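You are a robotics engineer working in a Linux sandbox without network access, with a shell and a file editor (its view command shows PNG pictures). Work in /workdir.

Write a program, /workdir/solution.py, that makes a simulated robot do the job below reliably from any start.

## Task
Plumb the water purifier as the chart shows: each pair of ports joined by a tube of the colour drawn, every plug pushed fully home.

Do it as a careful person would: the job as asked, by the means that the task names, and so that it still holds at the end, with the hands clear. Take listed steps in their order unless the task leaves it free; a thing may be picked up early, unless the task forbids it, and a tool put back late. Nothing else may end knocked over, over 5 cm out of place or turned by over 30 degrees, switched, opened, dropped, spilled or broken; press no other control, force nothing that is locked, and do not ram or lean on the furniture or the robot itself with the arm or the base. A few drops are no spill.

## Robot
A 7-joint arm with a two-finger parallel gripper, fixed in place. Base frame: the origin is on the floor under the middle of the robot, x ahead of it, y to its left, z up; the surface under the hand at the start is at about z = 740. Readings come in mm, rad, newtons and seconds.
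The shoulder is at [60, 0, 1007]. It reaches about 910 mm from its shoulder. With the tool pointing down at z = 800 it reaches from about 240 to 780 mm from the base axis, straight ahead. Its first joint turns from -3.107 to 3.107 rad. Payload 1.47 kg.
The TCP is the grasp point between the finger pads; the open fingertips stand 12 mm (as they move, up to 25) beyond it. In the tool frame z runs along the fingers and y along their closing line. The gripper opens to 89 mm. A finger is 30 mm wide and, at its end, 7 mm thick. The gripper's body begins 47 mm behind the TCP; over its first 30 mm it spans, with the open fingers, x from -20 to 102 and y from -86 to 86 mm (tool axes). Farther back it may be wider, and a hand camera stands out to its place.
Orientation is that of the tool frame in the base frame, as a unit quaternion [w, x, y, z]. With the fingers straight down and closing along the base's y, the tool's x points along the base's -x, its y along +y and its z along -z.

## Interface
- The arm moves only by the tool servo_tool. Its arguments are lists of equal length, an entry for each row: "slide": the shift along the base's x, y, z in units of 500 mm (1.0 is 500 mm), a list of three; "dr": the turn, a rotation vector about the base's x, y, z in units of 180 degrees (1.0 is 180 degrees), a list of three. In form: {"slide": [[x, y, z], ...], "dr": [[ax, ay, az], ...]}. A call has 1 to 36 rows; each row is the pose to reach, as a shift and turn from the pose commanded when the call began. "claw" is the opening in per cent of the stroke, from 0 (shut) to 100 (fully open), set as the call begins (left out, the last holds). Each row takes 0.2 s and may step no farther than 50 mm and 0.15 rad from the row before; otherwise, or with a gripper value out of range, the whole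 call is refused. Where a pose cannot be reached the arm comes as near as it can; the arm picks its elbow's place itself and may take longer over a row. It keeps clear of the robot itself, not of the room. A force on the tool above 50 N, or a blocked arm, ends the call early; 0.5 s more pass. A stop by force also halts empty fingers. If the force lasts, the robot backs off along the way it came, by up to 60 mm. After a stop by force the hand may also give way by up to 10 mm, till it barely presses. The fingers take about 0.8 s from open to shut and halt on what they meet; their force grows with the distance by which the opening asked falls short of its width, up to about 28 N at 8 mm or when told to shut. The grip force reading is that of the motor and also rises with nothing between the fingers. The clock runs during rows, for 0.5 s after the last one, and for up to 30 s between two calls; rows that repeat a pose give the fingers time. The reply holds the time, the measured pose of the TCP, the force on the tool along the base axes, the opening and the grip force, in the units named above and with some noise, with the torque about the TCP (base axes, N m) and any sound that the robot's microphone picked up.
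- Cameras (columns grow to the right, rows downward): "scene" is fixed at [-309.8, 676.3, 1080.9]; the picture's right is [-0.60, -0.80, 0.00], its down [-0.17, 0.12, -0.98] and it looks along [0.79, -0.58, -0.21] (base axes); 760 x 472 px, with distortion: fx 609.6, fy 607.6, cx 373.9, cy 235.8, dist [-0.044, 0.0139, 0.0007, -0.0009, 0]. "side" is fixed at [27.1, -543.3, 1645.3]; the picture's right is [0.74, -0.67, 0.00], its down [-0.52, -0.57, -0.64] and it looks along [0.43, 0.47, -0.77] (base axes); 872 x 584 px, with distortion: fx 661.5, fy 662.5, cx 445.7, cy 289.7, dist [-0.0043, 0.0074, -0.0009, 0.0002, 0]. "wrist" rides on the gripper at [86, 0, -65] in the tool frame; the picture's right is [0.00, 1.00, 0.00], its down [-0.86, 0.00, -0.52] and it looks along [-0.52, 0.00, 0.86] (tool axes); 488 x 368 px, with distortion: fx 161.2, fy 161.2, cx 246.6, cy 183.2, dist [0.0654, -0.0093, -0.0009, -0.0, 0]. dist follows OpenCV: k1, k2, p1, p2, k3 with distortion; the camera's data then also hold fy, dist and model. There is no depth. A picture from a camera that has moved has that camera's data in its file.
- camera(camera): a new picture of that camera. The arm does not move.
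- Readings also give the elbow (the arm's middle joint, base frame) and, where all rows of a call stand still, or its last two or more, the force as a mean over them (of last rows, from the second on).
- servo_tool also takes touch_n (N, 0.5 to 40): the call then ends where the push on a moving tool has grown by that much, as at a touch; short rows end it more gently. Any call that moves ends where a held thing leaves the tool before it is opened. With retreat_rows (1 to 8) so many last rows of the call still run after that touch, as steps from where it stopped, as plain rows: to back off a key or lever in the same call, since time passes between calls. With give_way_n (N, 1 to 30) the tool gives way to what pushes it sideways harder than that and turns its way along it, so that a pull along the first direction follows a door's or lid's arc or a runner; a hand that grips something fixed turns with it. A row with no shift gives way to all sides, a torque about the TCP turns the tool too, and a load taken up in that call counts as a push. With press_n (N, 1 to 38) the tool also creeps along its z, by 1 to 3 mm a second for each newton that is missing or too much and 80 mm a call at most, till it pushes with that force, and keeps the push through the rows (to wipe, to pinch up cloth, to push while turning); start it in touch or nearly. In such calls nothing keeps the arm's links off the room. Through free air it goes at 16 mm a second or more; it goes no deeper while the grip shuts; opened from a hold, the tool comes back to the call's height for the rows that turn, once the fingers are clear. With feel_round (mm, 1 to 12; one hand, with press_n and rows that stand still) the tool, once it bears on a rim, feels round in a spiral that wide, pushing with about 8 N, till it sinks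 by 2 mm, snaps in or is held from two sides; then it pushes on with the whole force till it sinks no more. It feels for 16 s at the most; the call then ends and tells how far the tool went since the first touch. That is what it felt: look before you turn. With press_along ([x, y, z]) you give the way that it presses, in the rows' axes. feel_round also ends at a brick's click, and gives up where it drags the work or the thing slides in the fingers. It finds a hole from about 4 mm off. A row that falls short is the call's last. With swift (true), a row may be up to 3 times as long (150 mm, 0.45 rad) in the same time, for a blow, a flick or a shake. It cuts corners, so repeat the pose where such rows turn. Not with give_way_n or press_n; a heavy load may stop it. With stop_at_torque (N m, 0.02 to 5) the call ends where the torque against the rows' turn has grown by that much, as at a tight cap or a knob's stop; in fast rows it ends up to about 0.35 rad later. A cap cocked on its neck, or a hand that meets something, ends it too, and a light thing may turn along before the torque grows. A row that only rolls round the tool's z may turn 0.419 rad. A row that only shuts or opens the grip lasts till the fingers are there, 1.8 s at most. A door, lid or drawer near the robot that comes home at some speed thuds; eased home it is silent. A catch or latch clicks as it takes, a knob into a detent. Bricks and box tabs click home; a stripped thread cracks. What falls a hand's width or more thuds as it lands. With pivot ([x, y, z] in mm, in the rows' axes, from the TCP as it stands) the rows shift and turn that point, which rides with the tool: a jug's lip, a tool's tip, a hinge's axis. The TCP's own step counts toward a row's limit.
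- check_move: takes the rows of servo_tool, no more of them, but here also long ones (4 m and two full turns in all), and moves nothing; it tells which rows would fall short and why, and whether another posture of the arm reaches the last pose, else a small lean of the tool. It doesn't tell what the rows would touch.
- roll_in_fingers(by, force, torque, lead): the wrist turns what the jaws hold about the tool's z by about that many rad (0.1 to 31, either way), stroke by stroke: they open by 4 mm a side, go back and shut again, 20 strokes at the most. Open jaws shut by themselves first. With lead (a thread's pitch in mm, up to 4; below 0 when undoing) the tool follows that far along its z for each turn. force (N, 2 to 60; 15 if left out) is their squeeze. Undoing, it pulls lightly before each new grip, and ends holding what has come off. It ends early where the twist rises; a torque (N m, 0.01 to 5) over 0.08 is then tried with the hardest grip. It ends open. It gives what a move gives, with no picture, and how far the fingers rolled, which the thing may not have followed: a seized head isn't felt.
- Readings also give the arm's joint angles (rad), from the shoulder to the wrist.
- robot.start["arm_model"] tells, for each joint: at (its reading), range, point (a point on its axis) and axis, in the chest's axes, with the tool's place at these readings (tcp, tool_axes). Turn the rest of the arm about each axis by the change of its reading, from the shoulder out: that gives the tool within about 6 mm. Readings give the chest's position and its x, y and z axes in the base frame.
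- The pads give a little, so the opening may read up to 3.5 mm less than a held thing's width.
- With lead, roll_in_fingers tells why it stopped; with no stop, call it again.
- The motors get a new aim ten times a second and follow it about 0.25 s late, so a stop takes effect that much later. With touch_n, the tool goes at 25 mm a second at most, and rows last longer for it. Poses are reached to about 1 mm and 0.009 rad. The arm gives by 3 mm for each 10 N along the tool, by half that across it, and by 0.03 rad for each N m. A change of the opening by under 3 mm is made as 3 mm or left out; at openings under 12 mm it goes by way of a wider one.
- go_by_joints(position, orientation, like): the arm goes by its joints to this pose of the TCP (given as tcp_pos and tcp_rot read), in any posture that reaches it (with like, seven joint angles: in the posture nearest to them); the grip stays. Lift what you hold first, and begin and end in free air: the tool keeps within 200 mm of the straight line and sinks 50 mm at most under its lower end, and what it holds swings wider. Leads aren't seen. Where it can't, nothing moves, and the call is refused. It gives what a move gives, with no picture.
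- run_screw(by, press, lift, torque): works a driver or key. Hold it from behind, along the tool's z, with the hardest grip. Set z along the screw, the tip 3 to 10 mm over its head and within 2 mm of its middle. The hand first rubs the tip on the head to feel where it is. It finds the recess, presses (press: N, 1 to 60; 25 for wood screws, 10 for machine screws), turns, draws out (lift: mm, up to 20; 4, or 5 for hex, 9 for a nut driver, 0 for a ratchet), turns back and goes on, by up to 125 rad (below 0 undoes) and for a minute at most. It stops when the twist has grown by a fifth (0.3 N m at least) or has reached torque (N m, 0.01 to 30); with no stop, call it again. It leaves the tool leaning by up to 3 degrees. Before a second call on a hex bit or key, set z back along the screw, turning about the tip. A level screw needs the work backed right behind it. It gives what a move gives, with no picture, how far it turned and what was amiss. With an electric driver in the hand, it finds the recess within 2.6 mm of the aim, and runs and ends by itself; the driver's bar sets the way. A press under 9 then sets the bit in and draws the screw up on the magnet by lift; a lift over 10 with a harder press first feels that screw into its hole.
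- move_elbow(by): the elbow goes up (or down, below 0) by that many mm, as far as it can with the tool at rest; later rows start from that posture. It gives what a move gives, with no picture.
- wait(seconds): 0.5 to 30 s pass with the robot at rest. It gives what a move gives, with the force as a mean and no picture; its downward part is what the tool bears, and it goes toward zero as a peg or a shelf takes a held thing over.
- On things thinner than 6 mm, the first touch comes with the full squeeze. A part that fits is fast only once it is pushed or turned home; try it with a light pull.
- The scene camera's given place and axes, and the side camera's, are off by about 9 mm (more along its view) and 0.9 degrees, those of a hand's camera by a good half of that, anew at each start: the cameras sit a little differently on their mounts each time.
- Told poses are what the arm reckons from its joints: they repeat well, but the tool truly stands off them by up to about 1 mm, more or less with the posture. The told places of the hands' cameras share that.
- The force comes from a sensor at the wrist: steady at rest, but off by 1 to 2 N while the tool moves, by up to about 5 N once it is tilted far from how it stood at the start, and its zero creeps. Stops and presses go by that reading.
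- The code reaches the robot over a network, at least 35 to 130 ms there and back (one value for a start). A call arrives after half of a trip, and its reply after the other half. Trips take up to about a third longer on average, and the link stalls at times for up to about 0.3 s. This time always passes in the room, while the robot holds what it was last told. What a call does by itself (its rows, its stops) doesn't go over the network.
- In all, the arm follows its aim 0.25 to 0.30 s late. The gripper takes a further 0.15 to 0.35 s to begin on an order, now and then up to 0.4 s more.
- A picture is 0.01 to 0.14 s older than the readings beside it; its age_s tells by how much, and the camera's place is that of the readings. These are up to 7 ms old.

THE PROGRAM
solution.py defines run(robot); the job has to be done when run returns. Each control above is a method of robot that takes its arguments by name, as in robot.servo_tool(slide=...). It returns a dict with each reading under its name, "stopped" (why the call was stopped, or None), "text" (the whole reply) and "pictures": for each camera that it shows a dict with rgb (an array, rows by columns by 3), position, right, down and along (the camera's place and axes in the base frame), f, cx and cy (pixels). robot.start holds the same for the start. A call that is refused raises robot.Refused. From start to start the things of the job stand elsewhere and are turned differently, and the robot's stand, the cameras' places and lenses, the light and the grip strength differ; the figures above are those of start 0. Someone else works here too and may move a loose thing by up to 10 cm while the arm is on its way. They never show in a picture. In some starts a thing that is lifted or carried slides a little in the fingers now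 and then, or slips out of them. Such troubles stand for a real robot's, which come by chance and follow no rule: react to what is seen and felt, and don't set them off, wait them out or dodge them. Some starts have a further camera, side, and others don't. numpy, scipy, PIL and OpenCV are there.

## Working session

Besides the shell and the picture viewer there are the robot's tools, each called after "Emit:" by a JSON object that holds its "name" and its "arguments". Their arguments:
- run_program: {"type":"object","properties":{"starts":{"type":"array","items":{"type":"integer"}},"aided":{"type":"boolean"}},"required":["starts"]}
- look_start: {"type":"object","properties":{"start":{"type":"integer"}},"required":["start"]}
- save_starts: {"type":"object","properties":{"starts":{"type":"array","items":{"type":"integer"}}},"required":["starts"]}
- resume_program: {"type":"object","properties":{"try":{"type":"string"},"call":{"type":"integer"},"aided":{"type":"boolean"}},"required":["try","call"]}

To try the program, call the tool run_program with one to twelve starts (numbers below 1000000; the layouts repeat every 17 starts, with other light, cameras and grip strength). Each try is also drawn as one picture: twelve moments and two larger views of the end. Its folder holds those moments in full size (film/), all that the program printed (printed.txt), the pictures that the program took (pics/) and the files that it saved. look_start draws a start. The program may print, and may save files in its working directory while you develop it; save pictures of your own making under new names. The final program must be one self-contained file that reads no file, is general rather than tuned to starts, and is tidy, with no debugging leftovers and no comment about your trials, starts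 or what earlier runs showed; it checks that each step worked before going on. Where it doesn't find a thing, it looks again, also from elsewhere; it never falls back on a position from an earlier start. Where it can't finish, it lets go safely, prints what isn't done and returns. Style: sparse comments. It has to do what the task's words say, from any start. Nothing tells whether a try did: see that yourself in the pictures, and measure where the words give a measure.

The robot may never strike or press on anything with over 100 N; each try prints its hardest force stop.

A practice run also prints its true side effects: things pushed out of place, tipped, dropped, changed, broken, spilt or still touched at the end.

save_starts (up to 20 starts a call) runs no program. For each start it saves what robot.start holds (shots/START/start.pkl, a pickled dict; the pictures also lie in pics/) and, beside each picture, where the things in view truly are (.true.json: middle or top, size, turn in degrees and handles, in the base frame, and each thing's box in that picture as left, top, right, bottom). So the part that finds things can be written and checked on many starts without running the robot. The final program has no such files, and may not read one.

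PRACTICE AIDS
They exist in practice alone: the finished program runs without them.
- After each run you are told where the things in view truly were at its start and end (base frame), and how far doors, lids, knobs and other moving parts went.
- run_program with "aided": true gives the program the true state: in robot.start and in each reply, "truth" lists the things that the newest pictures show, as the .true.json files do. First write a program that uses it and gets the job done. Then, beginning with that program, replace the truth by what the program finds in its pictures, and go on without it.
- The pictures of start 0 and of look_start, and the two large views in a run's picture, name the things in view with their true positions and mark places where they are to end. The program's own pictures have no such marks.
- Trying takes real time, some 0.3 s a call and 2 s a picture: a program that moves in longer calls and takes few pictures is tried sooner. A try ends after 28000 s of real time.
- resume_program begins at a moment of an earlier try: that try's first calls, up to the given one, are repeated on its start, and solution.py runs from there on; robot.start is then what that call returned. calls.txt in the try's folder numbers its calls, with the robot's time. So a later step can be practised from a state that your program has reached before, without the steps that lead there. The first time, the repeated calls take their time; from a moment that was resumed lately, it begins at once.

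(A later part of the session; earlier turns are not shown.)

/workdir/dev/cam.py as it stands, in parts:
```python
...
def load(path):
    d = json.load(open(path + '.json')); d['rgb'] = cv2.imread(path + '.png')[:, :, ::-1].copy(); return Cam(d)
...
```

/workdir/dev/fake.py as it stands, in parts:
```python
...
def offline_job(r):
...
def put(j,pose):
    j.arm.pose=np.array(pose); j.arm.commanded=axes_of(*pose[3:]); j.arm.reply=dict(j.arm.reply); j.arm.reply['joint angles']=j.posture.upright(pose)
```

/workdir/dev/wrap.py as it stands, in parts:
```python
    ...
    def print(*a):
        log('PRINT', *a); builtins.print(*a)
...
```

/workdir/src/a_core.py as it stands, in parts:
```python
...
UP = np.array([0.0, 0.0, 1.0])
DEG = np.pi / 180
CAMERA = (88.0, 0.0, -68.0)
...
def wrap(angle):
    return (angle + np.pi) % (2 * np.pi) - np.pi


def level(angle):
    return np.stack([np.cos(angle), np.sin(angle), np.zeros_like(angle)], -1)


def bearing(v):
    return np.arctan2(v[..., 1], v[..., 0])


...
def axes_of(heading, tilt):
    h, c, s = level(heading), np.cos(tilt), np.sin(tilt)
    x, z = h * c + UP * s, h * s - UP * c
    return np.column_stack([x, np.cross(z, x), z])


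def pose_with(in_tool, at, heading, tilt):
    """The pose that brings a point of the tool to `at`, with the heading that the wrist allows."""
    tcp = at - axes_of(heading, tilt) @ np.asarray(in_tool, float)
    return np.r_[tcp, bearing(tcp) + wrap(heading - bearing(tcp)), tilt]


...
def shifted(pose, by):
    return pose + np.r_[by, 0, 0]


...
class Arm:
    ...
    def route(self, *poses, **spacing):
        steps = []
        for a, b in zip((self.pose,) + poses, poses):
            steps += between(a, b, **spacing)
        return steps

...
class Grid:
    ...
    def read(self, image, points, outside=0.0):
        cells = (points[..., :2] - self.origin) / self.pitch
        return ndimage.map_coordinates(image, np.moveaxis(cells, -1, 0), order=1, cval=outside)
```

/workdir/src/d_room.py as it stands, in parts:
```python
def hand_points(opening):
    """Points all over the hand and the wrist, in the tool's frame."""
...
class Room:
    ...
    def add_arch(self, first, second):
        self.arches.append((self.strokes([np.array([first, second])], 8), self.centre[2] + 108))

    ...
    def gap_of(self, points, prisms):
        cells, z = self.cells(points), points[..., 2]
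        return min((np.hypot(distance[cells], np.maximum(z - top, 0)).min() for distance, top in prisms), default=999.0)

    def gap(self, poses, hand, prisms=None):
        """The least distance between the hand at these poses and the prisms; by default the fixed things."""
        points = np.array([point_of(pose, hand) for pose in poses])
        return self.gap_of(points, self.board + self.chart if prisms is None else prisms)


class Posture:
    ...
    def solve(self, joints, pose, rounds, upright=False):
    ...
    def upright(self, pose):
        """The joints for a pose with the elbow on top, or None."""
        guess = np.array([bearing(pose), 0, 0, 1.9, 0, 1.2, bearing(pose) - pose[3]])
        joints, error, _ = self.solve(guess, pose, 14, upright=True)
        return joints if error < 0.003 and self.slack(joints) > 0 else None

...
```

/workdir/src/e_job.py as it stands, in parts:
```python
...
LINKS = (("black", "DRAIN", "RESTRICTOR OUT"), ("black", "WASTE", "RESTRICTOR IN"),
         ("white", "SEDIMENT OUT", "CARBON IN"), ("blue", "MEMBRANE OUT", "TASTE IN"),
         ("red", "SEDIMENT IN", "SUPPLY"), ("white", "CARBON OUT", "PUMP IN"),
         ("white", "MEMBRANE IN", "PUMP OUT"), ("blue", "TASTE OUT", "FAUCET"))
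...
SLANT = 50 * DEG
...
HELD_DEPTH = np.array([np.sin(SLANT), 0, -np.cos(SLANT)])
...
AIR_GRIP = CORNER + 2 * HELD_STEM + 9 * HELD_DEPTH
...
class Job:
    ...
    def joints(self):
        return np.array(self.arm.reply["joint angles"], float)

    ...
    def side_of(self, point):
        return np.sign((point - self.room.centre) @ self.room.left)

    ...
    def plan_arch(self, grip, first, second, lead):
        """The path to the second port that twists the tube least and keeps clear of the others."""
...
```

```bash
cd /workdir; cat src/d_room.py; for f in dev/dbg.py dev/wrap.py dev/lib.py dev/fake.py dev/parse.py dev/lg.sh dev/build.sh; do echo "#### $f"; cat $f; done
```

```text
def hand_points(opening):
    """Points all over the hand and the wrist, in the tool's frame."""
    def fill(*ranges):
        return list(itertools.product(*(np.linspace(*r) for r in ranges)))

    w, back = opening / 2, 13 * (opening / 89) ** 2
    half = (fill((-15, 15, 6), (w, w + 7, 3), (12 - back, 25 - back, 3))
            + fill((-15, 15, 3), (w, w + 14, 2), (-23 - back, 10 - back, 4))
            + [(x, w + 20 + 28 * u, -25 - 20 * u) for x in (-10, 10) for u in np.linspace(0, 1, 5)])
    body = (fill((-20, 32, 4), (-53, 53, 7), (-47, -70, 2)) + fill((-60, 34, 5), (-45, 45, 5), (-85, -157, 4))
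            + [(x, y, z) for y in (-15, 15) for x, z in ((98, -71), (110, -92), (89, -104), (77, -85), (55, -95))]
            + [(50 * np.cos(a), 50 * np.sin(a), z) for a in np.arange(10) * 36 * DEG for z in (-185, -220, -255, -290)])
    return np.vstack([half, np.array(half) * [1, -1, 1], body])


class Room:
    """What stands on the table, as upright prisms: the distance to each one's outline, and its top."""

    def __init__(self, ports):
        self.ports = ports
        places = np.array(list(ports.values()))
        self.centre = places.mean(0)
        self.table = self.centre[2] - POST_HEIGHT
        self.grid = Grid(np.r_[550, self.centre[1], self.table], 450, 800, 2.0)
        self.bare = np.zeros(self.grid.shape, bool)
        ahead = unit(ports["TASTE OUT"] + ports["TASTE IN"] - ports["SEDIMENT IN"] - ports["SEDIMENT OUT"])
        self.ahead, self.left = ahead, np.cross(UP, ahead)
        x, y = (self.grid.points - self.centre) @ ahead, (self.grid.points - self.centre) @ self.left
        at = dict(zip(ports, (places - self.centre) @ np.array([ahead, self.left]).T))

        def around(names, near, far, wide):
            (x0, y0), (x1, y1) = np.min([at[n] for n in names], 0), np.max([at[n] for n in names], 0)
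            return (x > x0 - near) & (x < x1 + far) & (y > y0 - wide) & (y < y1 + wide)

        self.plate = around(ports, 34, 30, 31)
        parts = around(PORT_ROWS[1] + PORT_ROWS[2], 28, 32, 0) | around(("PUMP IN", "PUMP OUT"), -12, -12, 25)
        parts |= around(("RESTRICTOR OUT", "RESTRICTOR IN"), 0, 0, 10)
        for name in ports:
            parts |= around([name], 25, -8, 17) | (span(self.grid.points - ports[name]) < 11)
        self.board = [self.prism(self.plate, 9), self.prism(parts, POST_HEIGHT - 1)]
        self.behind = x > max(p[0] for p in at.values()) + 45
        self.chart, self.arches, self.margin = [], [], None

    def prism(self, outline, height):
        distance = cv2.distanceTransform((~outline).astype(np.uint8), cv2.DIST_L2, 5)
        return distance * self.grid.pitch, self.table + height

    def strokes(self, lines, radius):
        image = np.zeros(self.grid.shape, np.uint8)
        cells = [np.rint((line[:, :2] - self.grid.origin) / self.grid.pitch)[:, ::-1].astype(np.int32) for line in lines]
        distance, _ = self.prism(cv2.polylines(image, cells, False, 1) > 0, 0)
        return np.maximum(distance - radius, 0)

    def take_in(self, view):
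        """Notes the bare table in a view. What hides the table behind the purifier is the leaning chart."""
        self.bare |= view.sample(view.maps[TABLE_MAP], self.grid.points) > 0.5
        disc = cv2.getStructuringElement(cv2.MORPH_ELLIPSE, (25, 25))
        table = cv2.morphologyEx(cv2.medianBlur(self.bare.astype(np.uint8), 5), cv2.MORPH_CLOSE, disc) > 0
        self.margin, _ = self.prism(~table | self.plate, 0)
        chart = self.behind & ~table
        depth = ndimage.maximum_filter1d(np.cumsum(chart, 0) * self.grid.pitch, 41, axis=1)
        self.chart = [self.prism(chart & (depth > 0.6 * (top - 55)), top) for top in (50, 100, 155, 210, 265)]

    def add_arch(self, first, second):
        self.arches.append((self.strokes([np.array([first, second])], 8), self.centre[2] + 108))

    def clutter(self, tubes):
        if not tubes:
            return []
        sleeves = [np.array([p - 6 * s, p + 6 * s]) for tube in tubes for p, s in zip(tube.plugs, tube.stems)]
        return [(self.strokes([tube.line for tube in tubes], TUBE_RADIUS), self.table + 10),
                (self.strokes(sleeves, SLEEVE_RADIUS), self.table + 15)]

    def cells(self, points):
        cells = np.rint((points[..., :2] - self.grid.origin) / self.grid.pitch).astype(int)
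        return tuple(np.moveaxis(np.clip(cells, 0, np.array(self.grid.shape) - 1), -1, 0))

    def gap_of(self, points, prisms):
        cells, z = self.cells(points), points[..., 2]
        return min((np.hypot(distance[cells], np.maximum(z - top, 0)).min() for distance, top in prisms), default=999.0)

    def gap(self, poses, hand, prisms=None):
        """The least distance between the hand at these poses and the prisms; by default the fixed things."""
        points = np.array([point_of(pose, hand) for pose in poses])
        return self.gap_of(points, self.board + self.chart if prisms is None else prisms)


class Posture:
    """Foresees the joints: along a path the servo takes the least joint motion."""

    def __init__(self, start):
        model, chest = start["arm_model"], np.array(start["chest axes"], float)
        self.zero, self.limits = np.array(model["at"]), np.array(model["range"])
        self.points = np.array(model["point"]) @ chest + start["chest position"]
        self.axes = unit(np.array(model["axis"]) @ chest)
        self.tcp = np.array(model["tcp"]) @ chest + start["chest position"]
        self.tool = (np.array(model["tool_axes"]) @ chest).T
        self.skews = np.cross(np.eye(3), self.axes[:, None])
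        wrist = (self.points[5] - self.tcp) @ self.tool
        self.shoulder, self.wrist_offset, self.hand_length = self.points[1], span(wrist), -wrist[2]

    def stretch(self, pose):
        """From the shoulder to the wrist's centre, which lies a little beside the tool's axis."""
        z = axes_of(*pose[3:])[:, 2]
        arm = pose[:3] - self.hand_length * z - self.shoulder
        return arm - self.wrist_offset * unit(arm - (arm @ z) * z + 1e-6)

    def tucked(self, pose, limit=612):
        """The pose, drawn in toward the shoulder as far as the arm's reach asks."""
        arm = self.stretch(pose)
        excess = max(0, span(arm) - np.sqrt(max(limit ** 2 - arm[2] ** 2, 0)))
        return shifted(pose, -excess * level(bearing(arm)))

    def through(self, corners, **spacing):
        """A path from the first corner (left out) through the others, bowed inward where it is too far."""
        path = []
        for a, b in zip(corners, corners[1:]):
            if np.abs(a - b).max() > 1e-6:
                limit = max(612, np.linalg.norm(self.stretch(a)), np.linalg.norm(self.stretch(b)))
                knots = [a] + [self.tucked(pose, limit) for pose in between(a, b, **spacing)]
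                path += sum((between(p, q, **spacing) for p, q in zip(knots, knots[1:])), [])
        return path

    def chain(self, joints):
        angles = (joints - self.zero)[:, None, None]
        turns = np.eye(3) + np.sin(angles) * self.skews + (1 - np.cos(angles)) * self.skews @ self.skews
        R, t, points, axes = np.eye(3), np.zeros(3), np.empty((7, 3)), np.empty((7, 3))
        for i in range(7):
            points[i], axes[i] = R @ self.points[i] + t, R @ self.axes[i]
            R = R @ turns[i]
            t = points[i] - R @ self.points[i]
        return R @ self.tcp + t, R @ self.tool, points, axes

    def solve(self, joints, pose, rounds, upright=False):
        wanted = axes_of(*pose[3:])
        for _ in range(rounds):
            tcp, R, points, axes = self.chain(joints)
            E = wanted @ R.T
            error = np.r_[(pose[:3] - tcp) / 300, (E[2, 1] - E[1, 2]) / 2, (E[0, 2] - E[2, 0]) / 2, (E[1, 0] - E[0, 1]) / 2]
            if np.linalg.norm(error) < 0.002:
                break
            J = np.vstack([np.cross(axes, tcp - points).T / 300, axes.T])
            J[:, 2] *= not upright
            step = J.T @ np.linalg.solve(J @ J.T + 1e-4 * np.eye(6), error)
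            joints = joints + step * min(1, 0.5 / (np.abs(step).max() + 1e-9))
        return joints, np.linalg.norm(error), points

    def upright(self, pose):
        """The joints for a pose with the elbow on top, or None."""
        guess = np.array([bearing(pose), 0, 0, 1.9, 0, 1.2, bearing(pose) - pose[3]])
        joints, error, _ = self.solve(guess, pose, 14, upright=True)
        return joints if error < 0.003 and self.slack(joints) > 0 else None

    def slack(self, joints, points=None):
        points = self.chain(joints)[2] if points is None else points
        reach = np.linalg.norm(points[5] - points[1])
        return min(np.min(joints - self.limits[:, 0]) - 0.08, np.min(self.limits[:, 1] - joints) - 0.08,
                   2.9 - joints[3], (638 - reach) / 100)

    def along(self, joints, poses, room):
        """The least room that the joints have along a path; below 0 it cannot be followed."""
        least = 1.0
        for pose in poses:
            before = joints
            joints, error, points = self.solve(joints, pose, 8)
            forearm = points[5] + np.linspace(0, 1, 4)[:, None] * (points[3] - points[5])
            least = min(least, self.slack(joints, points), 1 - np.abs(joints - before).max(), 1 - error / 0.01,
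                        (room.gap_of(forearm, room.board + room.chart) - 65) / 30, (forearm[:, 2].min() - room.table - 70) / 30)
            if least < 0:
                break
        return least


#### dev/dbg.py
import builtins, pickle, time
def log(*a):
    with open('log.txt','a') as f: builtins.print(*a,file=f)
STD=['t','tcp_pos','tcp_rot','force','mean force','wrist_torque','gripper_width','finger_force','joint angles','elbow',"joints allow a turn about the tool's z of",'chest position','chest axes','stops so far']
class Spy:
    def __init__(s, robot):
        s.r=robot; s.start=robot.start; s.Refused=robot.Refused; s.n=0; s.last=robot.start; s.pics=[]
        import sys; s.sys=sys
    def where(s):
        f=s.sys._getframe(2); names=[]
        while f and f.f_code.co_name!='run':
            if f.f_code.co_name not in ('follow','move','hurry','rest','look','<lambda>','call','<listcomp>'): names.append(f.f_code.co_name)
            f=f.f_back
        return names[0] if names else ''
    def __getattr__(s, name):
        def call(**kw):
            s.n+=1; w=s.where()
            try: o=getattr(s.r,name)(**kw)
            except s.Refused as e:
                log(s.n,w,name,'REFUSED',e); raise
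            if name=='camera':
                d=dict(o['pictures'][kw['camera']]); d['rgb']=np.array(d['rgb'],np.uint8)
                rec=dict(n=s.n,tag=w,pic=d,tcp=s.last['tcp_pos'],rot=s.last['tcp_rot'],w=s.last['gripper_width'],truth=o.get('truth'),t=s.last['t'])
                with open('views.pkl','ab') as f: pickle.dump(rec,f)
                log(s.n,w,'pic')
            elif name=='check_move': log(s.n,w,'check',o['text'][:300].replace('\n',' | '))
            else:
                s.last=o
                log(s.n,w,name[:5],len(kw.get('slide',[])),{k:v for k,v in kw.items() if k not in('slide','dr','press_along','swift','position','orientation','like')} or '','t',o['t'],np.round(o['tcp_pos'],1).tolist(),'F',o['force'],'w',o['gripper_width'],'q',np.round(o['joint angles'],2).tolist(),*[l[:110] for l in o['text'].split('\n') if l.split(':')[0] not in STD])
            return o
        return call

def _traced(f):
    def g(*a, **k):
        o = f(*a, **k); log('   ', f.__name__, *[np.round(x, 2).tolist() for x in (o if isinstance(o, tuple) else [o])]); return o
    return g
for _n in ('standing_tube', 'hanging_plug', 'held_plug', 'hole_beside', 'lying_plug'): globals()[_n] = _traced(globals()[_n])
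#### dev/wrap.py

def run(robot):
    import traceback
    global print
    robot = Spy(robot)
    def print(*a):
        log('PRINT', *a); builtins.print(*a)
    t0 = time.process_time()
    try:
        job = Job(robot)
        pickle.dump((job.ports, job.arm.mount), open('ports.pkl', 'wb'))
        plumb = job.plumb
        def limited(tube, link, plan):
            log('PLUMB', link, 'cost', round(plan[0], 1), np.round(plan[1]), 'cpu', round(time.process_time() - t0))
            plumb(tube, link, plan)
            if len(job.todo) <= 8 - LIMIT: job.todo.clear()
        job.plumb = limited
        job.work()
    except Exception:
        print(traceback.format_exc())
    log('END cpu', round(time.process_time() - t0))
#### dev/lib.py
import glob,pickle,os,sys
for f in sorted(glob.glob('/workdir/src/*.py')): exec(compile(open(f).read(),f,'exec'))
def views_of(run):
    out=[]
    with open(run+'/views.pkl','rb') as f:
        while True:
            try: out.append(pickle.load(f))
            except EOFError: return out
def save(path,im): cv2.imwrite(path,np.clip(im,0,255).astype(np.uint8)[:,:,::-1])
def tile(ims,cols):
    h=max(i.shape[0] for i in ims); w=max(i.shape[1] for i in ims); o=np.zeros((-(-len(ims)//cols)*h,cols*w,3),np.float32)
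    for k,i in enumerate(ims): o[k//cols*h:k//cols*h+i.shape[0],k%cols*w:k%cols*w+i.shape[1]]=i
    return o
np.set_printoptions(suppress=True,precision=2,linewidth=200)
def view_of(r,mount=np.zeros(6)): return View(r['pic'],mount,np.array(r['tcp']),Rotation.from_quat(np.roll(r['rot'],-1)).as_matrix(),r['w'])
def draw(v,tubes,k=1.6,rows=250):
    im=cv2.resize(v.rgb[:rows],None,fx=k,fy=k,interpolation=cv2.INTER_CUBIC); P=lambda p:((v.project(p)+.5)*k*8-4).astype(np.int32)
    for t in tubes:
        cv2.polylines(im,[P(t.curve)],False,(0,255,0),1,cv2.LINE_8,3)
        for c,s in zip(t.plugs,t.stems): cv2.polylines(im,[P(np.array([c-13*s,c+28*s]))],False,(255,0,255),1,cv2.LINE_8,3)
        cv2.putText(im,'%s %.1f'%(COLOURS[t.colour][:3],t.score),tuple(P(t.curve[7])//8),0,.45,(0,0,0))
    return im
#### dev/fake.py
# offline stand-in for the robot: kinematics only, to exercise the planner
exec(open('/workdir/dev/lib.py').read())
import time
def offline_job(r):
    L=views_of(r); s=int(r.split('start')[1])%17; start=pickle.load(open(f'/workdir/shots/{s}/start.pkl','rb'))
    class R:
        Refused=KeyError
        def check_move(s,**k): return dict(text='ok')
    R.start=start
    j=Job.__new__(Job); j.robot=R(); j.arm=Arm(j.robot); j.posture=Posture(start)
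    S=[l for l in L if l['tag']=='survey']
    if os.path.exists(r+'/ports.pkl'): ports,mount=pickle.load(open(r+'/ports.pkl','rb'))[:2]
    V=[view_of(l,mount) for l in S]; j.ports=ports; j.arm.mount=mount
    j.room,j.palette=Room(ports),Palette(V,ports)
    for v in V: v.maps=j.palette.maps(v,0.3); j.room.take_in(v)
    j.height=j.room.centre[2]+165; j.todo=list(LINKS); j.misses=[]
    return j,L,V
def put(j,pose):
    j.arm.pose=np.array(pose); j.arm.commanded=axes_of(*pose[3:]); j.arm.reply=dict(j.arm.reply); j.arm.reply['joint angles']=j.posture.upright(pose)
#### dev/parse.py
import re,ast,numpy as np
def parse(run):
    out=[]
    for line in open(run+'/log.txt'):
        m=re.match(r"(\d+) (\S+) (servo|go_by|move_) (\d+) (\{.*?\})? ?t ([\d.]+) (\[.*?\]) F (\[.*?\]) w ([\d.]+) q (\[.*?\])(.*)",line)
        if m: out.append(dict(n=int(m[1]),tag=m[2],kind=m[3],rows=int(m[4]),opt=ast.literal_eval(re.sub(r'np.float64\((.*?)\)',r'\1',m[5])) if m[5] else {},t=float(m[6]),p=np.array(eval(m[7])),F=np.array(eval(m[8])),w=float(m[9]),q=np.array(eval(m[10])),rest=m[11].strip()))
        else: out.append(dict(tag='text',line=line.rstrip(),n=out[-1]['n'] if out else 0,opt={}))
    return out
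#### dev/lg.sh
#!/bin/bash
# compact log view: lg.sh run from to
grep -v "in_reach" /workdir/runs/$1/log.txt | awk -v a=${2:-0} -v b=${3:-9999} '{if ($1+0>0) n=$1+0; if (n>=a && n<=b) print}' | sed -e "s/ servo / /; s/{'claw': \([0-9]*\)[.0-9]*}/c\1/; s/, /,/g; s/the force on the tool changed by as much as was asked.*/touch/; s/the tool went since the first touch/went/; s/'//g" | cut -c1-${W:-200}
#### dev/build.sh
#!/bin/bash
# usage: dev/build.sh LIMIT  (dev build)   |  dev/build.sh final
cd /workdir
if [ "$1" = final ]; then cat src/*.py > solution.py; else (cat src/*.py dev/dbg.py; echo "LIMIT=${1:-8}"; cat ${2:-dev/wrap.py}) > solution.py; fi
python -m py_compile solution.py && echo built
```

View /workdir/start0/pics/000_side.png

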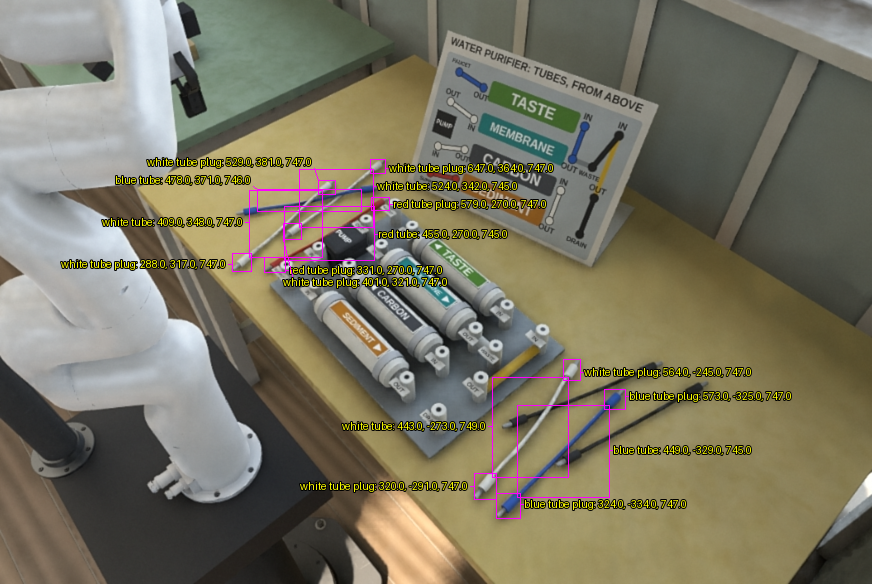

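```bash
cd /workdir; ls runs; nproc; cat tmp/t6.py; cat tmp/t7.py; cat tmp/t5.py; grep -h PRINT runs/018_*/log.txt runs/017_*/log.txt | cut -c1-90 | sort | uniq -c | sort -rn
```

```text
002_start0
003_start0
004_start0
005_start0
006_start0
007_start0
008_start0
009_start0
010_start0
011_start0
012_start0
013_start0
014_start0
015_start17
015_start26
016_start18
016_start20
016_start26
016_start29
016_start31
016_start32
017_start20
017_start29
017_start31
017_start32
018_start20
018_start29
018_start31
018_start32
2
exec(open('dev/lib.py').read()); exec(open('dev/parse.py').read())
for r in sorted(glob.glob(sys.argv[1])):
    ports,mount=pickle.load(open(r+'/ports.pkl','rb'))[:2]
    V={l['n']:l for l in views_of(r)}; lines=open(r+'/log.txt').read().split('\n'); out=[]
    for i,line in enumerate(lines):
        if line.startswith('PLUMB'): link=eval(line[6:line.index(')')+1]); port=ports[link[1]]; out.append('\n'+r[-2:]+' '+link[0]+' '+link[1])
        if line.startswith('PRINT') : out.append('!'+line[16:34])
        if 'standing_tube' in line or 'hanging_plug' in line:
            n=int(lines[i-1].split()[0]); l=V[n]; c,s,val=eval(line.split(None,1)[1].replace('] ','],')); c=np.array(c); s=np.array(s)
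            P=[np.array(t['centre']) for t in l['truth'] if t['name']==link[0]+' tube plug' and t['centre'][2]>790 and span(np.array(t['centre'])-port)>30 and abs(t['centre'][2]-812)>1]
            tl=[t['tilt'] for t in l['truth'] if t['name']==link[0]+' tube plug' and t['centre'][2]>790 and span(np.array(t['centre'])-port)>30 and abs(t['centre'][2]-812)>1]
            e=''
            if P:
                k=np.argmin([np.linalg.norm(p-c) for p in P]); d=c+7.5*s-P[k]; e=' e(%.0f,%.0f,%.0f;%.0f)'%(d@level(bearing(s)),d@level(bearing(s)+np.pi/2),d[2],-np.arcsin(s[2])/DEG-(90-tl[k]))
            out.append(('\n   %d S %.0f° r%.0f z%.0f v%.1f'%(n,bearing(c-port)/DEG,span(c-port),c[2],val) if 'standing' in line else 'H %.0f° z%.0f v%.1f'%(bearing(c-port)/DEG,c[2],val))+e)
    print(' '.join(out))
exec(open('dev/lib.py').read()); exec(open('dev/parse.py').read())
for r in sorted(glob.glob(sys.argv[1])):
    ports,mount=pickle.load(open(r+'/ports.pkl','rb'))[:2]
    V={l['n']:l for l in views_of(r)}; lines=open(r+'/log.txt').read().split('\n'); out=[]
    for i,line in enumerate(lines):
        if line.startswith('PLUMB'): link=eval(line[6:line.index(')')+1]); port=ports[link[1]]; out.append('\n'+r[-2:]+' '+link[0]+' '+link[1]); seen=0
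        if line.endswith(' pic'):
            l=V[int(line.split()[0])]
            R=Rotation.from_quat(np.roll(l['rot'],-1)).as_matrix(); hd=(bearing(R[:,1])+np.pi/2)/DEG
            if l['tag']=='find_again': out.append('grip h%.0f'%hd)
            if l['tag'] in('sight','slid','find_free_end') and seen<2 and link[0]!='black':
                P=[(np.array(t['centre']),t['tilt']) for t in l['truth'] if t['name']==link[0]+' tube plug' and t['centre'][2]>790 and span(np.array(t['centre'])-port)>100 and abs(t['centre'][2]-812)>1]
                if l['tag']!='find_free_end' and seen==1: continue
                seen+=1
                for p,tl in P: out.append('| %s %d h%.0f: %.0f° r%.0f z%.0f t%d'%(l['tag'][:5],l['n'],hd,bearing(p-port)/DEG,span(p-port),p[2],tl))
    print('\n'.join(x for x in ' '.join(out).split('\n') if '|' in x))
import sys,glob; exec(open('dev/parse.py').read())
for r in sorted(glob.glob(sys.argv[1])):
    L=parse(r); S=[]; first=False
    for i,l in enumerate(L):
        if l['tag']=='text' and 'held_plug' in l['line'] and L[i-3].get('rows',0)>1: first=True
        if l['tag']=='seat' and 'touch_n' in l['opt'] and first:
            first=False; a=L[i-1]; d=a['p'][2]-4-l['p'][2]; s='%d d%.1f'%(l['n'],d)
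            if 'press_n' in L[i+1]['opt']: s+=' sink%.1f F%.0f tug%.1f'%(l['p'][2]-L[i+1]['p'][2],L[i+1]['F'][2],L[i+3]['F'][2]-a['F'][2])
            S.append(s)
    print(r,' | '.join(S))
    S=[]
    for i,l in enumerate(L):
        if l['tag'] in('push_home','seat') and ('snap' in l['rest'] or 'limit' in l['rest']): S.append('%d:%s%s%s(%.0f)'%(l['n'],l['opt'].get('press_n','step'),'S'*('snap' in l['rest']),'!'*('limit' in l['rest']),L[i-1]['F'][2]))
    print('   ',' '.join(S))
     24 PRINT retrying: the plug did not go in
     22 PRINT retrying: no way to bend the tube to its second port
     11 PRINT retrying: the fingers closed to 0 mm
      9 PRINT retrying: no way to a pose
      2 PRINT retrying: the plug is not in its port
      2 PRINT retrying: a move ended early: stopped in row 6: the held thing left the tool; the co
      1 PRINT retrying: a move ended early: stopped in row 5: the held thing left the tool; the co
      1 PRINT retrying: a move ended early: None
      1 PRINT not done: blue TASTE OUT FAUCET
      1 PRINT not done: black WASTE RESTRICTOR IN
      1 PRINT not done: black DRAIN RESTRICTOR OUT
```

```bash
cd /workdir; python tmp/t7.py 2>&1 | tail -50
```

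```text
Traceback (most recent call last):
  File "/workdir/tmp/t7.py", line 2, in <module>
    for r in sorted(glob.glob(sys.argv[1])):
                              ~~~~~~~~^^^
IndexError: list index out of range
```

```bash
cd /workdir; python tmp/t7.py 'runs/018*' 2>&1 | cut -c1-220; python tmp/t5.py 'runs/018*' | cut -c1-900; grep -h "ended early" -B3 runs/018_*/log.txt | cut -c1-330 | tail -20
```

```text
20 white SEDIMENT OUT grip h5 | sight 183 h92: -101° r179 z856 t52 | find_ 201 h-88: -87° r188 z877 t71 
20 blue MEMBRANE OUT grip h1 | sight 234 h92: -86° r174 z835 t44 | find_ 251 h-88: -89° r188 z874 t70 
20 red SEDIMENT IN grip h179 | sight 359 h-88: 138° r181 z869 t56 | find_ 376 h92: 117° r188 z875 t70 
20 white CARBON OUT grip h174 | sight 409 h-88: 175° r181 z875 t58 | find_ 426 h92: 125° r187 z878 t71 
20 white MEMBRANE IN grip h205 | sight 472 h-88: -168° r179 z874 t57 | find_ 492 h92: -176° r182 z880 t72 
29 white SEDIMENT OUT grip h85 | sight 32 h94: 32° r180 z850 t50 | find_ 48 h-86: 10° r190 z878 t71 
29 blue MEMBRANE OUT grip h263 | sight 108 h94: 138° r186 z897 t68 | find_ 125 h-86: 177° r183 z874 t70 
29 white CARBON OUT grip h6 | sight 266 h-86: -59° r251 z794 t59 | sight 266 h-86: 114° r183 z861 t54 | find_ 283 h94: -59° r251 z795 t59 | find_ 283 h94: 96° r187 z875 t70 
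29 white MEMBRANE IN grip h6 | sight 423 h-86: -75° r228 z794 t63 | sight 423 h-86: 98° r180 z853 t51 | find_ 439 h94: -75° r228 z794 t63 | find_ 439 h94: 96° r187 z873 t70 
29 red SEDIMENT IN grip h190 | sight 640 h-86: 119° r181 z859 t52 | find_ 657 h94: 97° r187 z870 t69 
29 blue TASTE OUT grip h-8 | sight 819 h-86: -137° r323 z872 t69 
29 blue TASTE OUT grip h147 | sight 867 h-86: -137° r323 z872 t69
31 blue MEMBRANE OUT grip h7 | sight 256 h94: -84° r172 z837 t44 | find_ 274 h-86: -87° r189 z876 t71 
31 white SEDIMENT OUT grip h-1 | sight 307 h94: -101° r192 z895 t67 | find_ 325 h-86: -111° r190 z844 t60 
31 red SEDIMENT IN grip h-4 | sight 358 h-86: 131° r180 z860 t53 
31 white CARBON OUT grip h3 | sight 398 h-86: 117° r184 z867 t56 | find_ 415 h93: 100° r187 z873 t69 
31 red SEDIMENT IN grip h-7 | sight 573 h-87: 138° r182 z870 t57 | find_ 593 h94: 102° r186 z873 t69 
31 white MEMBRANE IN grip h1 | sight 642 h-87: 126° r181 z862 t52 | sight 642 h-87: 133° r152 z819 t13 | find_ 664 h94: 96° r186 z875 t69 | find_ 664 h94: 133° r152 z819 t13
32 blue MEMBRANE OUT grip h-10 | sight 31 h88: -86° r176 z843 t47 | find_ 49 h268: -90° r188 z875 t70 
32 white SEDIMENT OUT grip h18 | sight 82 h88: -165° r183 z862 t56 
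32 white SEDIMENT OUT grip h209 | sight 210 h88: -102° r177 z868 t54 | find_ 232 h268: -96° r186 z879 t70 
32 white CARBON OUT grip h177 | sight 378 h268: -82° r287 z828 t14 | sight 378 h268: 144° r179 z858 t52 | find_ 394 h88: -82° r287 z828 t14 | find_ 394 h88: 98° r189 z871 t69 
32 white MEMBRANE IN grip h-8 | sight 426 h267: -96° r283 z828 t14 | sight 426 h267: 96° r178 z848 t49 | find_ 444 h88: -96° r283 z828 t14 | find_ 444 h88: 89° r188 z877 t71 
32 red SEDIMENT IN grip h-5 | sight 524 h268: 94° r181 z855 t52 | find_ 540 h88: 88° r188 z876 t71
runs/018_start20 35 d3.7 sink7.8 F20 tug-1.8 | 62 d3.8 sink7.7 F18 tug-0.2 | 146 d3.0 sink7.4 F18 tug-1.0 | 185 d3.4 sink7.2 F18 tug-3.1 | 212 d4.7 sink7.3 F19 tug-2.3 | 236 d4.1 sink7.4 F17 tug-2.1 | 262 d3.2 sink6.8 F19 tug-1.6 | 286 d3.2 sink7.1 F18 tug-2.6 | 361 d3.5 sink9.4 F18 tug-2.0 | 386 d2.3 sink8.4 F19 tug-4.1 | 411 d4.1 sink8.9 F19 tug-2.5 | 436 d3.8 sink7.1 F19 tug-2.4 | 474 d4.2 sink8.2 F18 tug-3.4 | 527 d5.3 sink7.4 F20 tug-1.2 | 567 d3.2 sink8.0 F18 tug-2.4 | 592 d5.3 sink9.7 F15 tug-1.3
    44:38S(28) 194:38S(30) 220:31S!(21) 244:31S(22) 270:31S(20) 295:38S(30) 369:31S(21) 395:38S(29) 420:38S(28) 446:stepS(35) 485:stepS(39) 576:38S(30) 594:1.5S(15)
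runs/018_start29 34 d4.6 sink8.0 F20 tug-2.4 | 110 d4.1 sink5.9 F20 tug-1.9 | 151 d2.0 | 186 d5.8 sink7.9 F13 tug-1.5 | 230 d-4.3 | 268 d5.5 sink6.6 F17 tug-1.9 | 293 d-0.5 | 324 d-4.1 | 342 d-4.1 | 381 d-4.0 | 425 d5.4 sink7.7 F19 tug-1.6 | 449 d2.1 | 519 d5.3 sink9.7 F17 tug1.7 | 559 d-4.0 | 598 d5.8 sink1.3 F20 tug0.0 | 642 d5.6 sink8.8 F16 tug-3.8 | 667 d1.5 | 699 d6.1 sink7.6 F19 tug-1.4 | 740 d5.6 sink0.8 F20 tug0.1 | 782 d5.3 sink1.5 F18 tug0.3 | 821 d2.8 sink8.1 F18 tug-1.0 | 869 d4.7 sink10.5 F18 tug-0.6
    41:22S(0) 118:31S(21) 276:31S(21) 307:31S!(21) 433:31S(20) 651:38S!(30) 681:31S(22)
runs/018_start31 33 d2.1 sink9.6 F20 tug-2.9 | 60 d-0.4 | 96 d1.2 | 145 d0.3 | 190 d0.1 | 258 d1.7 sink8.5 F20 tug-2.4 | 285 d4.2 sink5.8 F18 tug-1.7 | 309 d5.4 sink7.7 F20 tug-2.6 | 336 d4.4 sink6.3 F19 tug-2.3 | 360 d0.9 | 400 d4.6 sink7.7 F18 tug-1.8 | 425 d0.2 | 514 d4.7 sink8.6 F17 tug-1.5 | 539 d4.0 sink5.3 F19 tug-2.0 | 575 d2.1 | 603 d1.4 | 644 d3.0 sink10.4 F18 tug-1.2 | 674 d1.8
    42:38S(29) 80:31S(20) 205:38S(30) 267:38S!(29) 293:31S(20) 318:38S(28) 345:38S(29) 408:31S(22) 522:31S(21) 560:38S(29) 586:31S(21) 629:38S(30) 658:22S(-0) 689:38S(29)
runs/018_start32 33 d3.7 sink7.3 F18 tug-2.6 | 60 d3.5 sink7.8 F19 tug-1.6 | 84 d4.8 sink7.9 F17 tug-1.0 | 123 d3.1 sink6.7 F20 tug-0.9 | 162 d4.1 sink7.4 F20 tug-3.9 | 187 d5.8 sink7.7 F16 tug-5.7 | 212 d1.6 | 243 d3.8 sink6.8 F17 tug-1.5 | 306 d2.3 sink8.9 F18 tug-1.4 | 343 d4.0 sink8.2 F18 tug-2.3 | 380 d3.9 sink7.3 F20 tug-3.5 | 404 d3.7 sink7.0 F19 tug-2.5 | 428 d4.9 sink7.0 F19 tug-2.4 | 454 d5.4 sink7.6 F18 tug-2.3 | 478 d5.7 sink8.6 F18 tug-2.7 | 502 d3.4 sink7.4 F18 tug-2.1 | 526 d5.2 sink8.9 F19 tug-2.8 | 550 d0.2
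    42:38S(30) 68:31S(22) 171:38S(27) 196:38S!(31) 225:22S(-0) 325:38S!(29) 351:31S(20) 388:31S(21) 413:38S(30) 437:38S!(30) 463:38S(30) 486:31S(20) 511:38S!(30) 533:22S(0) 565:38S(29)
343 close_on servo 4 {'touch_n': 5} t 502.8 [375.5, 229.0, 768.7] F [-0.3, 0.2, -0.1] w 27.2 q [0.05, 0.78, 0.49, 1.74, 0.0, 1.51, -2.69]
344 close_on servo 1 {'claw': 0} t 504.3 [375.5, 229.0, 768.7] F [-0.3, 0.2, -0.1] w 14.0 q [0.05, 0.78, 0.49, 1.74, 0.0, 1.51, -2.69]
345 go servo 27  t 505.8 [374.3, 229.8, 852.8] F [0.0, 0.4, -0.2] w 0.0 q [-0.07, 0.3, 0.56, 2.08, 0.17, 1.28, -2.59] heard: thud stopped in row 6: the held thing left the tool; the commanded pose is now the measured one
PRINT retrying: a move ended early: stopped in row 6: the held thing left the tool; the commanded pose is now the measured one
--
456 close_on servo 4 {'touch_n': 5} t 682.5 [387.2, 326.1, 769.0] F [0.1, 0.2, -0.5] w 30.5 q [0.36, 1.02, 0.47, 1.27, -0.08, 1.74, -2.71]
457 close_on servo 1 {'claw': 0} t 684.1 [386.9, 325.8, 768.9] F [0.2, 0.3, -0.5] w 13.7 q [0.36, 1.02, 0.47, 1.27, -0.08, 1.74, -2.71]
458 go servo 27  t 685.6 [383.7, 314.7, 846.1] F [0.4, 0.2, -0.7] w 0.0 q [0.21, 0.6, 0.52, 1.68, 0.02, 1.48, -2.62] stopped in row 5: the held thing left the tool; the commanded pose is now the measured one
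PRINT retrying: a move ended early: stopped in row 5: the held thing left the tool; the commanded pose is now the measured one
--
325 go servo 1  t 473.2 [486.5, -91.4, 849.4] F [-0.4, -0.2, 0.3] w 13.9 q [-0.31, 0.13, 0.39, 2.35, -0.97, 0.96, -0.86]
326 go servo 1  t 474.0 [486.8, -89.4, 846.2] F [-3.3, -3.3, 12.9] w 13.9 q [-0.3, 0.15, 0.39, 2.34, -0.99, 0.97, -0.83]
327 back_along servo 27  t 480.0 [705.8, -216.8, 768.2] F [0.0, -0.4, -0.1] w 13.9 q [-1.18, 1.1, 0.92, 1.85, 0.27, -0.06, -1.42]
PRINT retrying: a move ended early: None
--
362 close_on servo 4 {'touch_n': 5} t 568.1 [701.7, 357.7, 768.4] F [0.2, -0.1, 0.1] w 30.4 q [1.0, 1.02, -0.6, 1.5, -0.92, 0.21, 1.8]
363 close_on servo 1 {'claw': 0} t 569.6 [701.7, 357.8, 768.4] F [0.3, -0.1, 0.4] w 13.7 q [1.0, 1.02, -0.6, 1.5, -0.92, 0.21, 1.8]
364 go servo 27  t 571.4 [686.6, 353.0, 854.4] F [0.3, -0.2, -0.2] w 0.0 q [0.75, 0.8, -0.2, 1.34, -0.47, 0.77, 1.32] stopped in row 6: the held thing left the tool; the commanded pose is now the measured one
PRINT retrying: a move ended early: stopped in row 6: the held thing left the tool; the commanded pose is now the measured one
```

```bash
cd /workdir; cat tmp/t.py | head -40; cat tmp/t2.py; python - <<'E'
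import pickle,glob,numpy as np
np.set_printoptions(suppress=True,precision=0,linewidth=200)
for s in range(17):
    import json
    T=json.load(open(glob.glob(f'shots/{s}/pics/*scene*.true.json')[0]))
    T=T if isinstance(T,list) else T.get('things',T)
    P=np.array([t['centre'] if 'centre' in t else t['middle'] for t in T if 'plug' in t['name']])
    print(s,P.min(0),P.max(0))
E
```

```text
exec(open('dev/fake.py').read())
def why(self,joints,poses,room):
    for n,pose in enumerate(poses):
        before=joints; joints,error,points=self.solve(joints,pose,8)
        forearm = points[5] + np.linspace(0, 1, 4)[:, None] * (points[3] - points[5])
        reach=np.linalg.norm(points[1]-points[5])
        t=dict(lim=min(np.min(joints - self.limits[:, 0]), np.min(self.limits[:, 1] - joints))-.08,j4=2.9-joints[3],reach=(638-reach)/100,step=1 - np.abs(joints - before).max(),err=1-error/.01,gap=(room.gap_of(forearm, room.board + room.chart) - 65) / 30,low=(forearm[:, 2].min() - room.table - 70) / 30)
        k=min(t,key=t.get)
        if t[k]<0: return f'{k} at {n}/{len(poses)} pose {pose.round(1)} q {joints}'
    return 'ok'
for r in ['runs/016_start20','runs/016_start26','runs/016_start29']:
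    j,L,V=offline_job(r); c=j.room.centre
    print(r,c)
    for v,side in ((V[-5],1),(V[-1],-1),):
        spot,p=j.side_view(side,0); put(j,p); print(p,j.joints())
        T=lying_tubes(v,Grid(c+[30,side*370,-60],300,190,1.5),range(4))
        for t in T:
          for ce,st in zip(t.plugs,t.stems):
            g=j.grips(ce,st,[])
            if not g: print(ce,'no grip'); continue
            pose=g[0][1]; legs=j.carry_path(pose,j.ports['DRAIN' if side<0 else 'CARBON OUT'],-side*np.pi/2)
            W=list(j.ways_to(j.arm.pose,j.hover(pose),step=70,turn=0.22))
            print(ce[:2].round(),round(pose[3]/DEG),'upright',j.posture.upright(pose) is not None,len(W),why(j.posture,j.joints(),W[0]+between(W[0][-1],pose)+sum(legs,[]),j.room) if W else '')
exec(open('dev/fake.py').read())
for r in sorted(glob.glob('runs/016_start*')):
    j,L,V=offline_job(r); c=j.room.centre
    print(r,c)
    for v,side in ((V[-1],-1),(V[-5],1)):
        T=lying_tubes(v,Grid(c+[30,side*370,-60],300,190,1.5),range(4))
        for _ in range(4):
            spot,p=j.side_view(side,0); put(j,p); t0=time.time()
            ch=j.choose(T)
            if not ch: print('none'); break
            t,link,plan=ch; T=[x for x in T if x is not t]
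            for x in T: x.covered=0
            if plan: print('  ',link,'cost %.0f'%plan[0],plan[1][:2].round(),round(plan[3][3]/DEG),plan[4],round(plan[5]/DEG),'%.1fs'%(time.time()-t0))
            else:
                print('  ',link,'LAYOUT',t.plugs[:,:2].round().tolist(),'%.1fs'%(time.time()-t0))
            j.todo.remove(link); j.room.add_arch(j.ports[link[1]],j.ports[link[2]])
0 [ 288. -334.  747.] [647. 381. 747.]
1 [ 251. -327.  747.] [647. 479. 752.]
2 [ 280. -172.  747.] [598. 616. 747.]
3 [ 357. -358.  747.] [743. 419. 747.]
4 [ 341. -421.  747.] [708. 332. 747.]
5 [ 388. -216.  747.] [711. 463. 747.]
6 [ 310. -145.  747.] [655. 528. 747.]
7 [ 310. -325.  747.] [677. 389. 747.]
8 [ 360. -284.  747.] [706. 420. 747.]
9 [ 460. -376.  747.] [768. 361. 749.]
10 [ 308. -178.  747.] [669. 528. 747.]
11 [ 322. -228.  747.] [675. 476. 747.]
12 [ 384. -446.  747.] [702. 441. 747.]
13 [ 231. -350.  747.] [604. 393. 747.]
14 [ 379. -280.  747.] [777. 416. 747.]
15 [ 331. -308.  747.] [763. 386. 747.]
16 [ 418. -305.  747.] [734. 331. 747.]
```

```bash
cd /workdir; cat > dev/why.py <<'E'
def why(self,joints,poses,room):
    for n,pose in enumerate(poses):
        before=joints; joints,error,points=self.solve(joints,pose,8)
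        forearm = points[5] + np.linspace(0, 1, 4)[:, None] * (points[3] - points[5])
        reach=np.linalg.norm(points[1]-points[5])
        lim=np.minimum(joints - self.limits[:, 0], self.limits[:, 1] - joints)-.08
        t={'lim%d'%(1+np.argmin(lim)):lim.min(),'j4':2.9-joints[3],'reach':(638-reach)/100,'step':1 - np.abs(joints - before).max(),'err':1-error/.01,'gap':(room.gap_of(forearm, room.board + room.chart) - 65) / 30,'low':(forearm[:, 2].min() - room.table - 70) / 30}
        k=min(t,key=t.get)
        if t[k]<0: return k,n,len(poses),pose,joints
    return None
E
cat > tmp/s1.py <<'E'
exec(open('dev/fake.py').read()); exec(open('dev/why.py').read())
for r in ['runs/016_start20','runs/016_start18','runs/016_start26','runs/016_start29','runs/016_start31','runs/016_start32']:
    j,L,V=offline_job(r); print(r,j.room.centre.round(), j.posture.limits.round(2).tolist() if r.endswith('20') else '')
    for link in LINKS:
        first,second=j.ports[link[1]],j.ports[link[2]]; out=bearing(j.room.left*j.side_of(first)); row=[]
        for d in range(-120,121,30):
            a=out+d*DEG; centre=first+181*level(a)+UP*71; stem=level(a)*np.cos(.35)-UP*np.sin(.35)
            P=[pose_with(CAMERA, centre + ahead * level(a) + above * UP, a, tilt * DEG) for ahead, above, tilt in ((-80, 195, 48), (25, 172, 28))]
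            if j.posture.upright(P[0]) is None: row.append('view1'); continue
            put(j,P[0]); P[1][3]=P[0][3]+wrap(P[1][3]-P[0][3])
            grip = pose_with(AIR_GRIP, centre, a, SLANT + np.arcsin(stem[2])); grip[3]=P[0][3]+wrap(grip[3]-P[0][3])
            lead=j.arm.route(P[1],shifted(grip, 25 * axes_of(*grip[3:]) @ HELD_DEPTH), grip, step=25)
            w=why(j.posture,j.joints(),lead,j.room)
            if w: row.append('L'+w[0]); continue
            if j.room.gap([grip], hand_points(60)) < 4: row.append('near'); continue
            try: p=j.plan_arch(grip,first,second,lead); row.append('%d'%(p[-1][3]/DEG))
            except Setback: row.append('ARCH')
        print('%-14s'%link[1],' '.join('%6s'%x for x in row))
        j.room.add_arch(first,second)
E
time python tmp/s1.py
```

```text
runs/016_start20 [528. -45. 807.] [[-3.05, 3.05], [-2.02, 2.06], [-3.05, 3.05], [-0.05, 3.16], [-3.05, 3.05], [-1.66, 3.11], [-3.05, 3.05]]
DRAIN           view1     94     94     94     94     64  Lstep      4    -55
WASTE           view1    144   ARCH   ARCH   ARCH   ARCH   ARCH   ARCH   ARCH
SEDIMENT OUT    view1   -183    101     86     86     56     41     41     41
MEMBRANE OUT    view1    135    135    135    120    120    105     75     60
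SEDIMENT IN       154    169    154    139    109     79     49  view1   -100
CARBON OUT        181  Lstep     91     91     91     76     61  view1   -133
MEMBRANE IN       134    134    119     89     59     59     59  view1   -150
TASTE OUT        near   near   near     88     88     88     88  view1   -151
runs/016_start18 [377. 111. 807.] 
DRAIN           view1    Lj4    Lj4    Lj4  view1  view1  view1  view1  view1
WASTE            -116  view1     63     63     48     33    -11   ARCH    -71
SEDIMENT OUT      Lj4  view1    Lj4    Lj4    Lj4  view1  view1  view1  view1
MEMBRANE OUT      -92  view1     87     87     87     57     27  view1     27
SEDIMENT IN       183    183    168    138    108     78     48     18      3
CARBON OUT        191     86     86     86     86     71     56     26  view1
MEMBRANE IN       123    123  Lstep     93     63     33      3    -11  view1
TASTE OUT          89     74     74     74     74     74     74     74  view1
runs/016_start26 [557. -38. 806.] 
DRAIN           view1     96     96     96     96     66  Lstep     21    -68
WASTE           view1   ARCH   ARCH   ARCH   ARCH   ARCH   ARCH   ARCH   ARCH
SEDIMENT OUT    view1    102     87     87     87     57  Lstep     42     42
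MEMBRANE OUT     -148   ARCH   ARCH   ARCH   ARCH   ARCH   ARCH   ARCH     76
SEDIMENT IN       168    168    168    138    108     78     48  view1   -116
CARBON OUT        181   ARCH     91     91     91     76     61  view1   -148
MEMBRANE IN       134    134    119     89     74     74     74  view1   -150
TASTE OUT        ARCH   ARCH   ARCH    103     88     88  view1  view1  view1
runs/016_start29 [583.  90. 807.] 
DRAIN           view1   -145     94     94     94     64     34     19    -55
WASTE            ARCH    157   ARCH   ARCH   ARCH   ARCH   ARCH   ARCH   ARCH
SEDIMENT OUT      -93  view1    101    101     86     56     41     41     41
MEMBRANE OUT     ARCH  view1   ARCH   ARCH   ARCH   ARCH   ARCH   ARCH   ARCH
SEDIMENT IN       195    195  Lstep    150    120     90     60     30  view1
CARBON OUT        193    193     88     88     88     88     73     73  view1
MEMBRANE IN      ARCH   ARCH   ARCH   ARCH    114   ARCH   ARCH  view1  view1
TASTE OUT      Lreach Lreach Lreach Lreach   ARCH    127  view1  view1  view1
runs/016_start31 [517.  52. 807.] 
DRAIN           view1   -165     89     89     89     59  Lstep      0    -30
WASTE            -131     93     93     93   ARCH   ARCH   ARCH   ARCH   ARCH
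SEDIMENT OUT      -83   -128     96     96     96     66     36     36     36
MEMBRANE OUT      -95  view1     99     99     99     84     69     54     54
SEDIMENT IN       196    196  Lstep    151    121     91     61     31  view1
CARBON OUT        192    192     87     87     87     87     57     27  view1
MEMBRANE IN       128    128    128     98     83     83     83    -36   -111
TASTE OUT        near   near   ARCH    111     96     96     96  view1  view1
runs/016_start32 [471.  33. 807.] 
DRAIN           view1   -170     84     84     84     54   ARCH     -5    -35
WASTE            -121     73     73     73     43     28     28    -61    -76
SEDIMENT OUT     -101  view1     93     93     78     63     33     33     33
MEMBRANE OUT      -99  view1     95     80     80     50     20     20     20
SEDIMENT IN       182    182    167    137    107     77     47     17  view1
CARBON OUT        192     87  Lstep     87     87     72     57     27  view1
MEMBRANE IN       127    127    112     82     52     52     -7    -22  view1
TASTE OUT        ARCH    155     95     80     80     80     80   ARCH   -114
real	0m41.848s
user	0m40.592s
sys	0m0.746s
```

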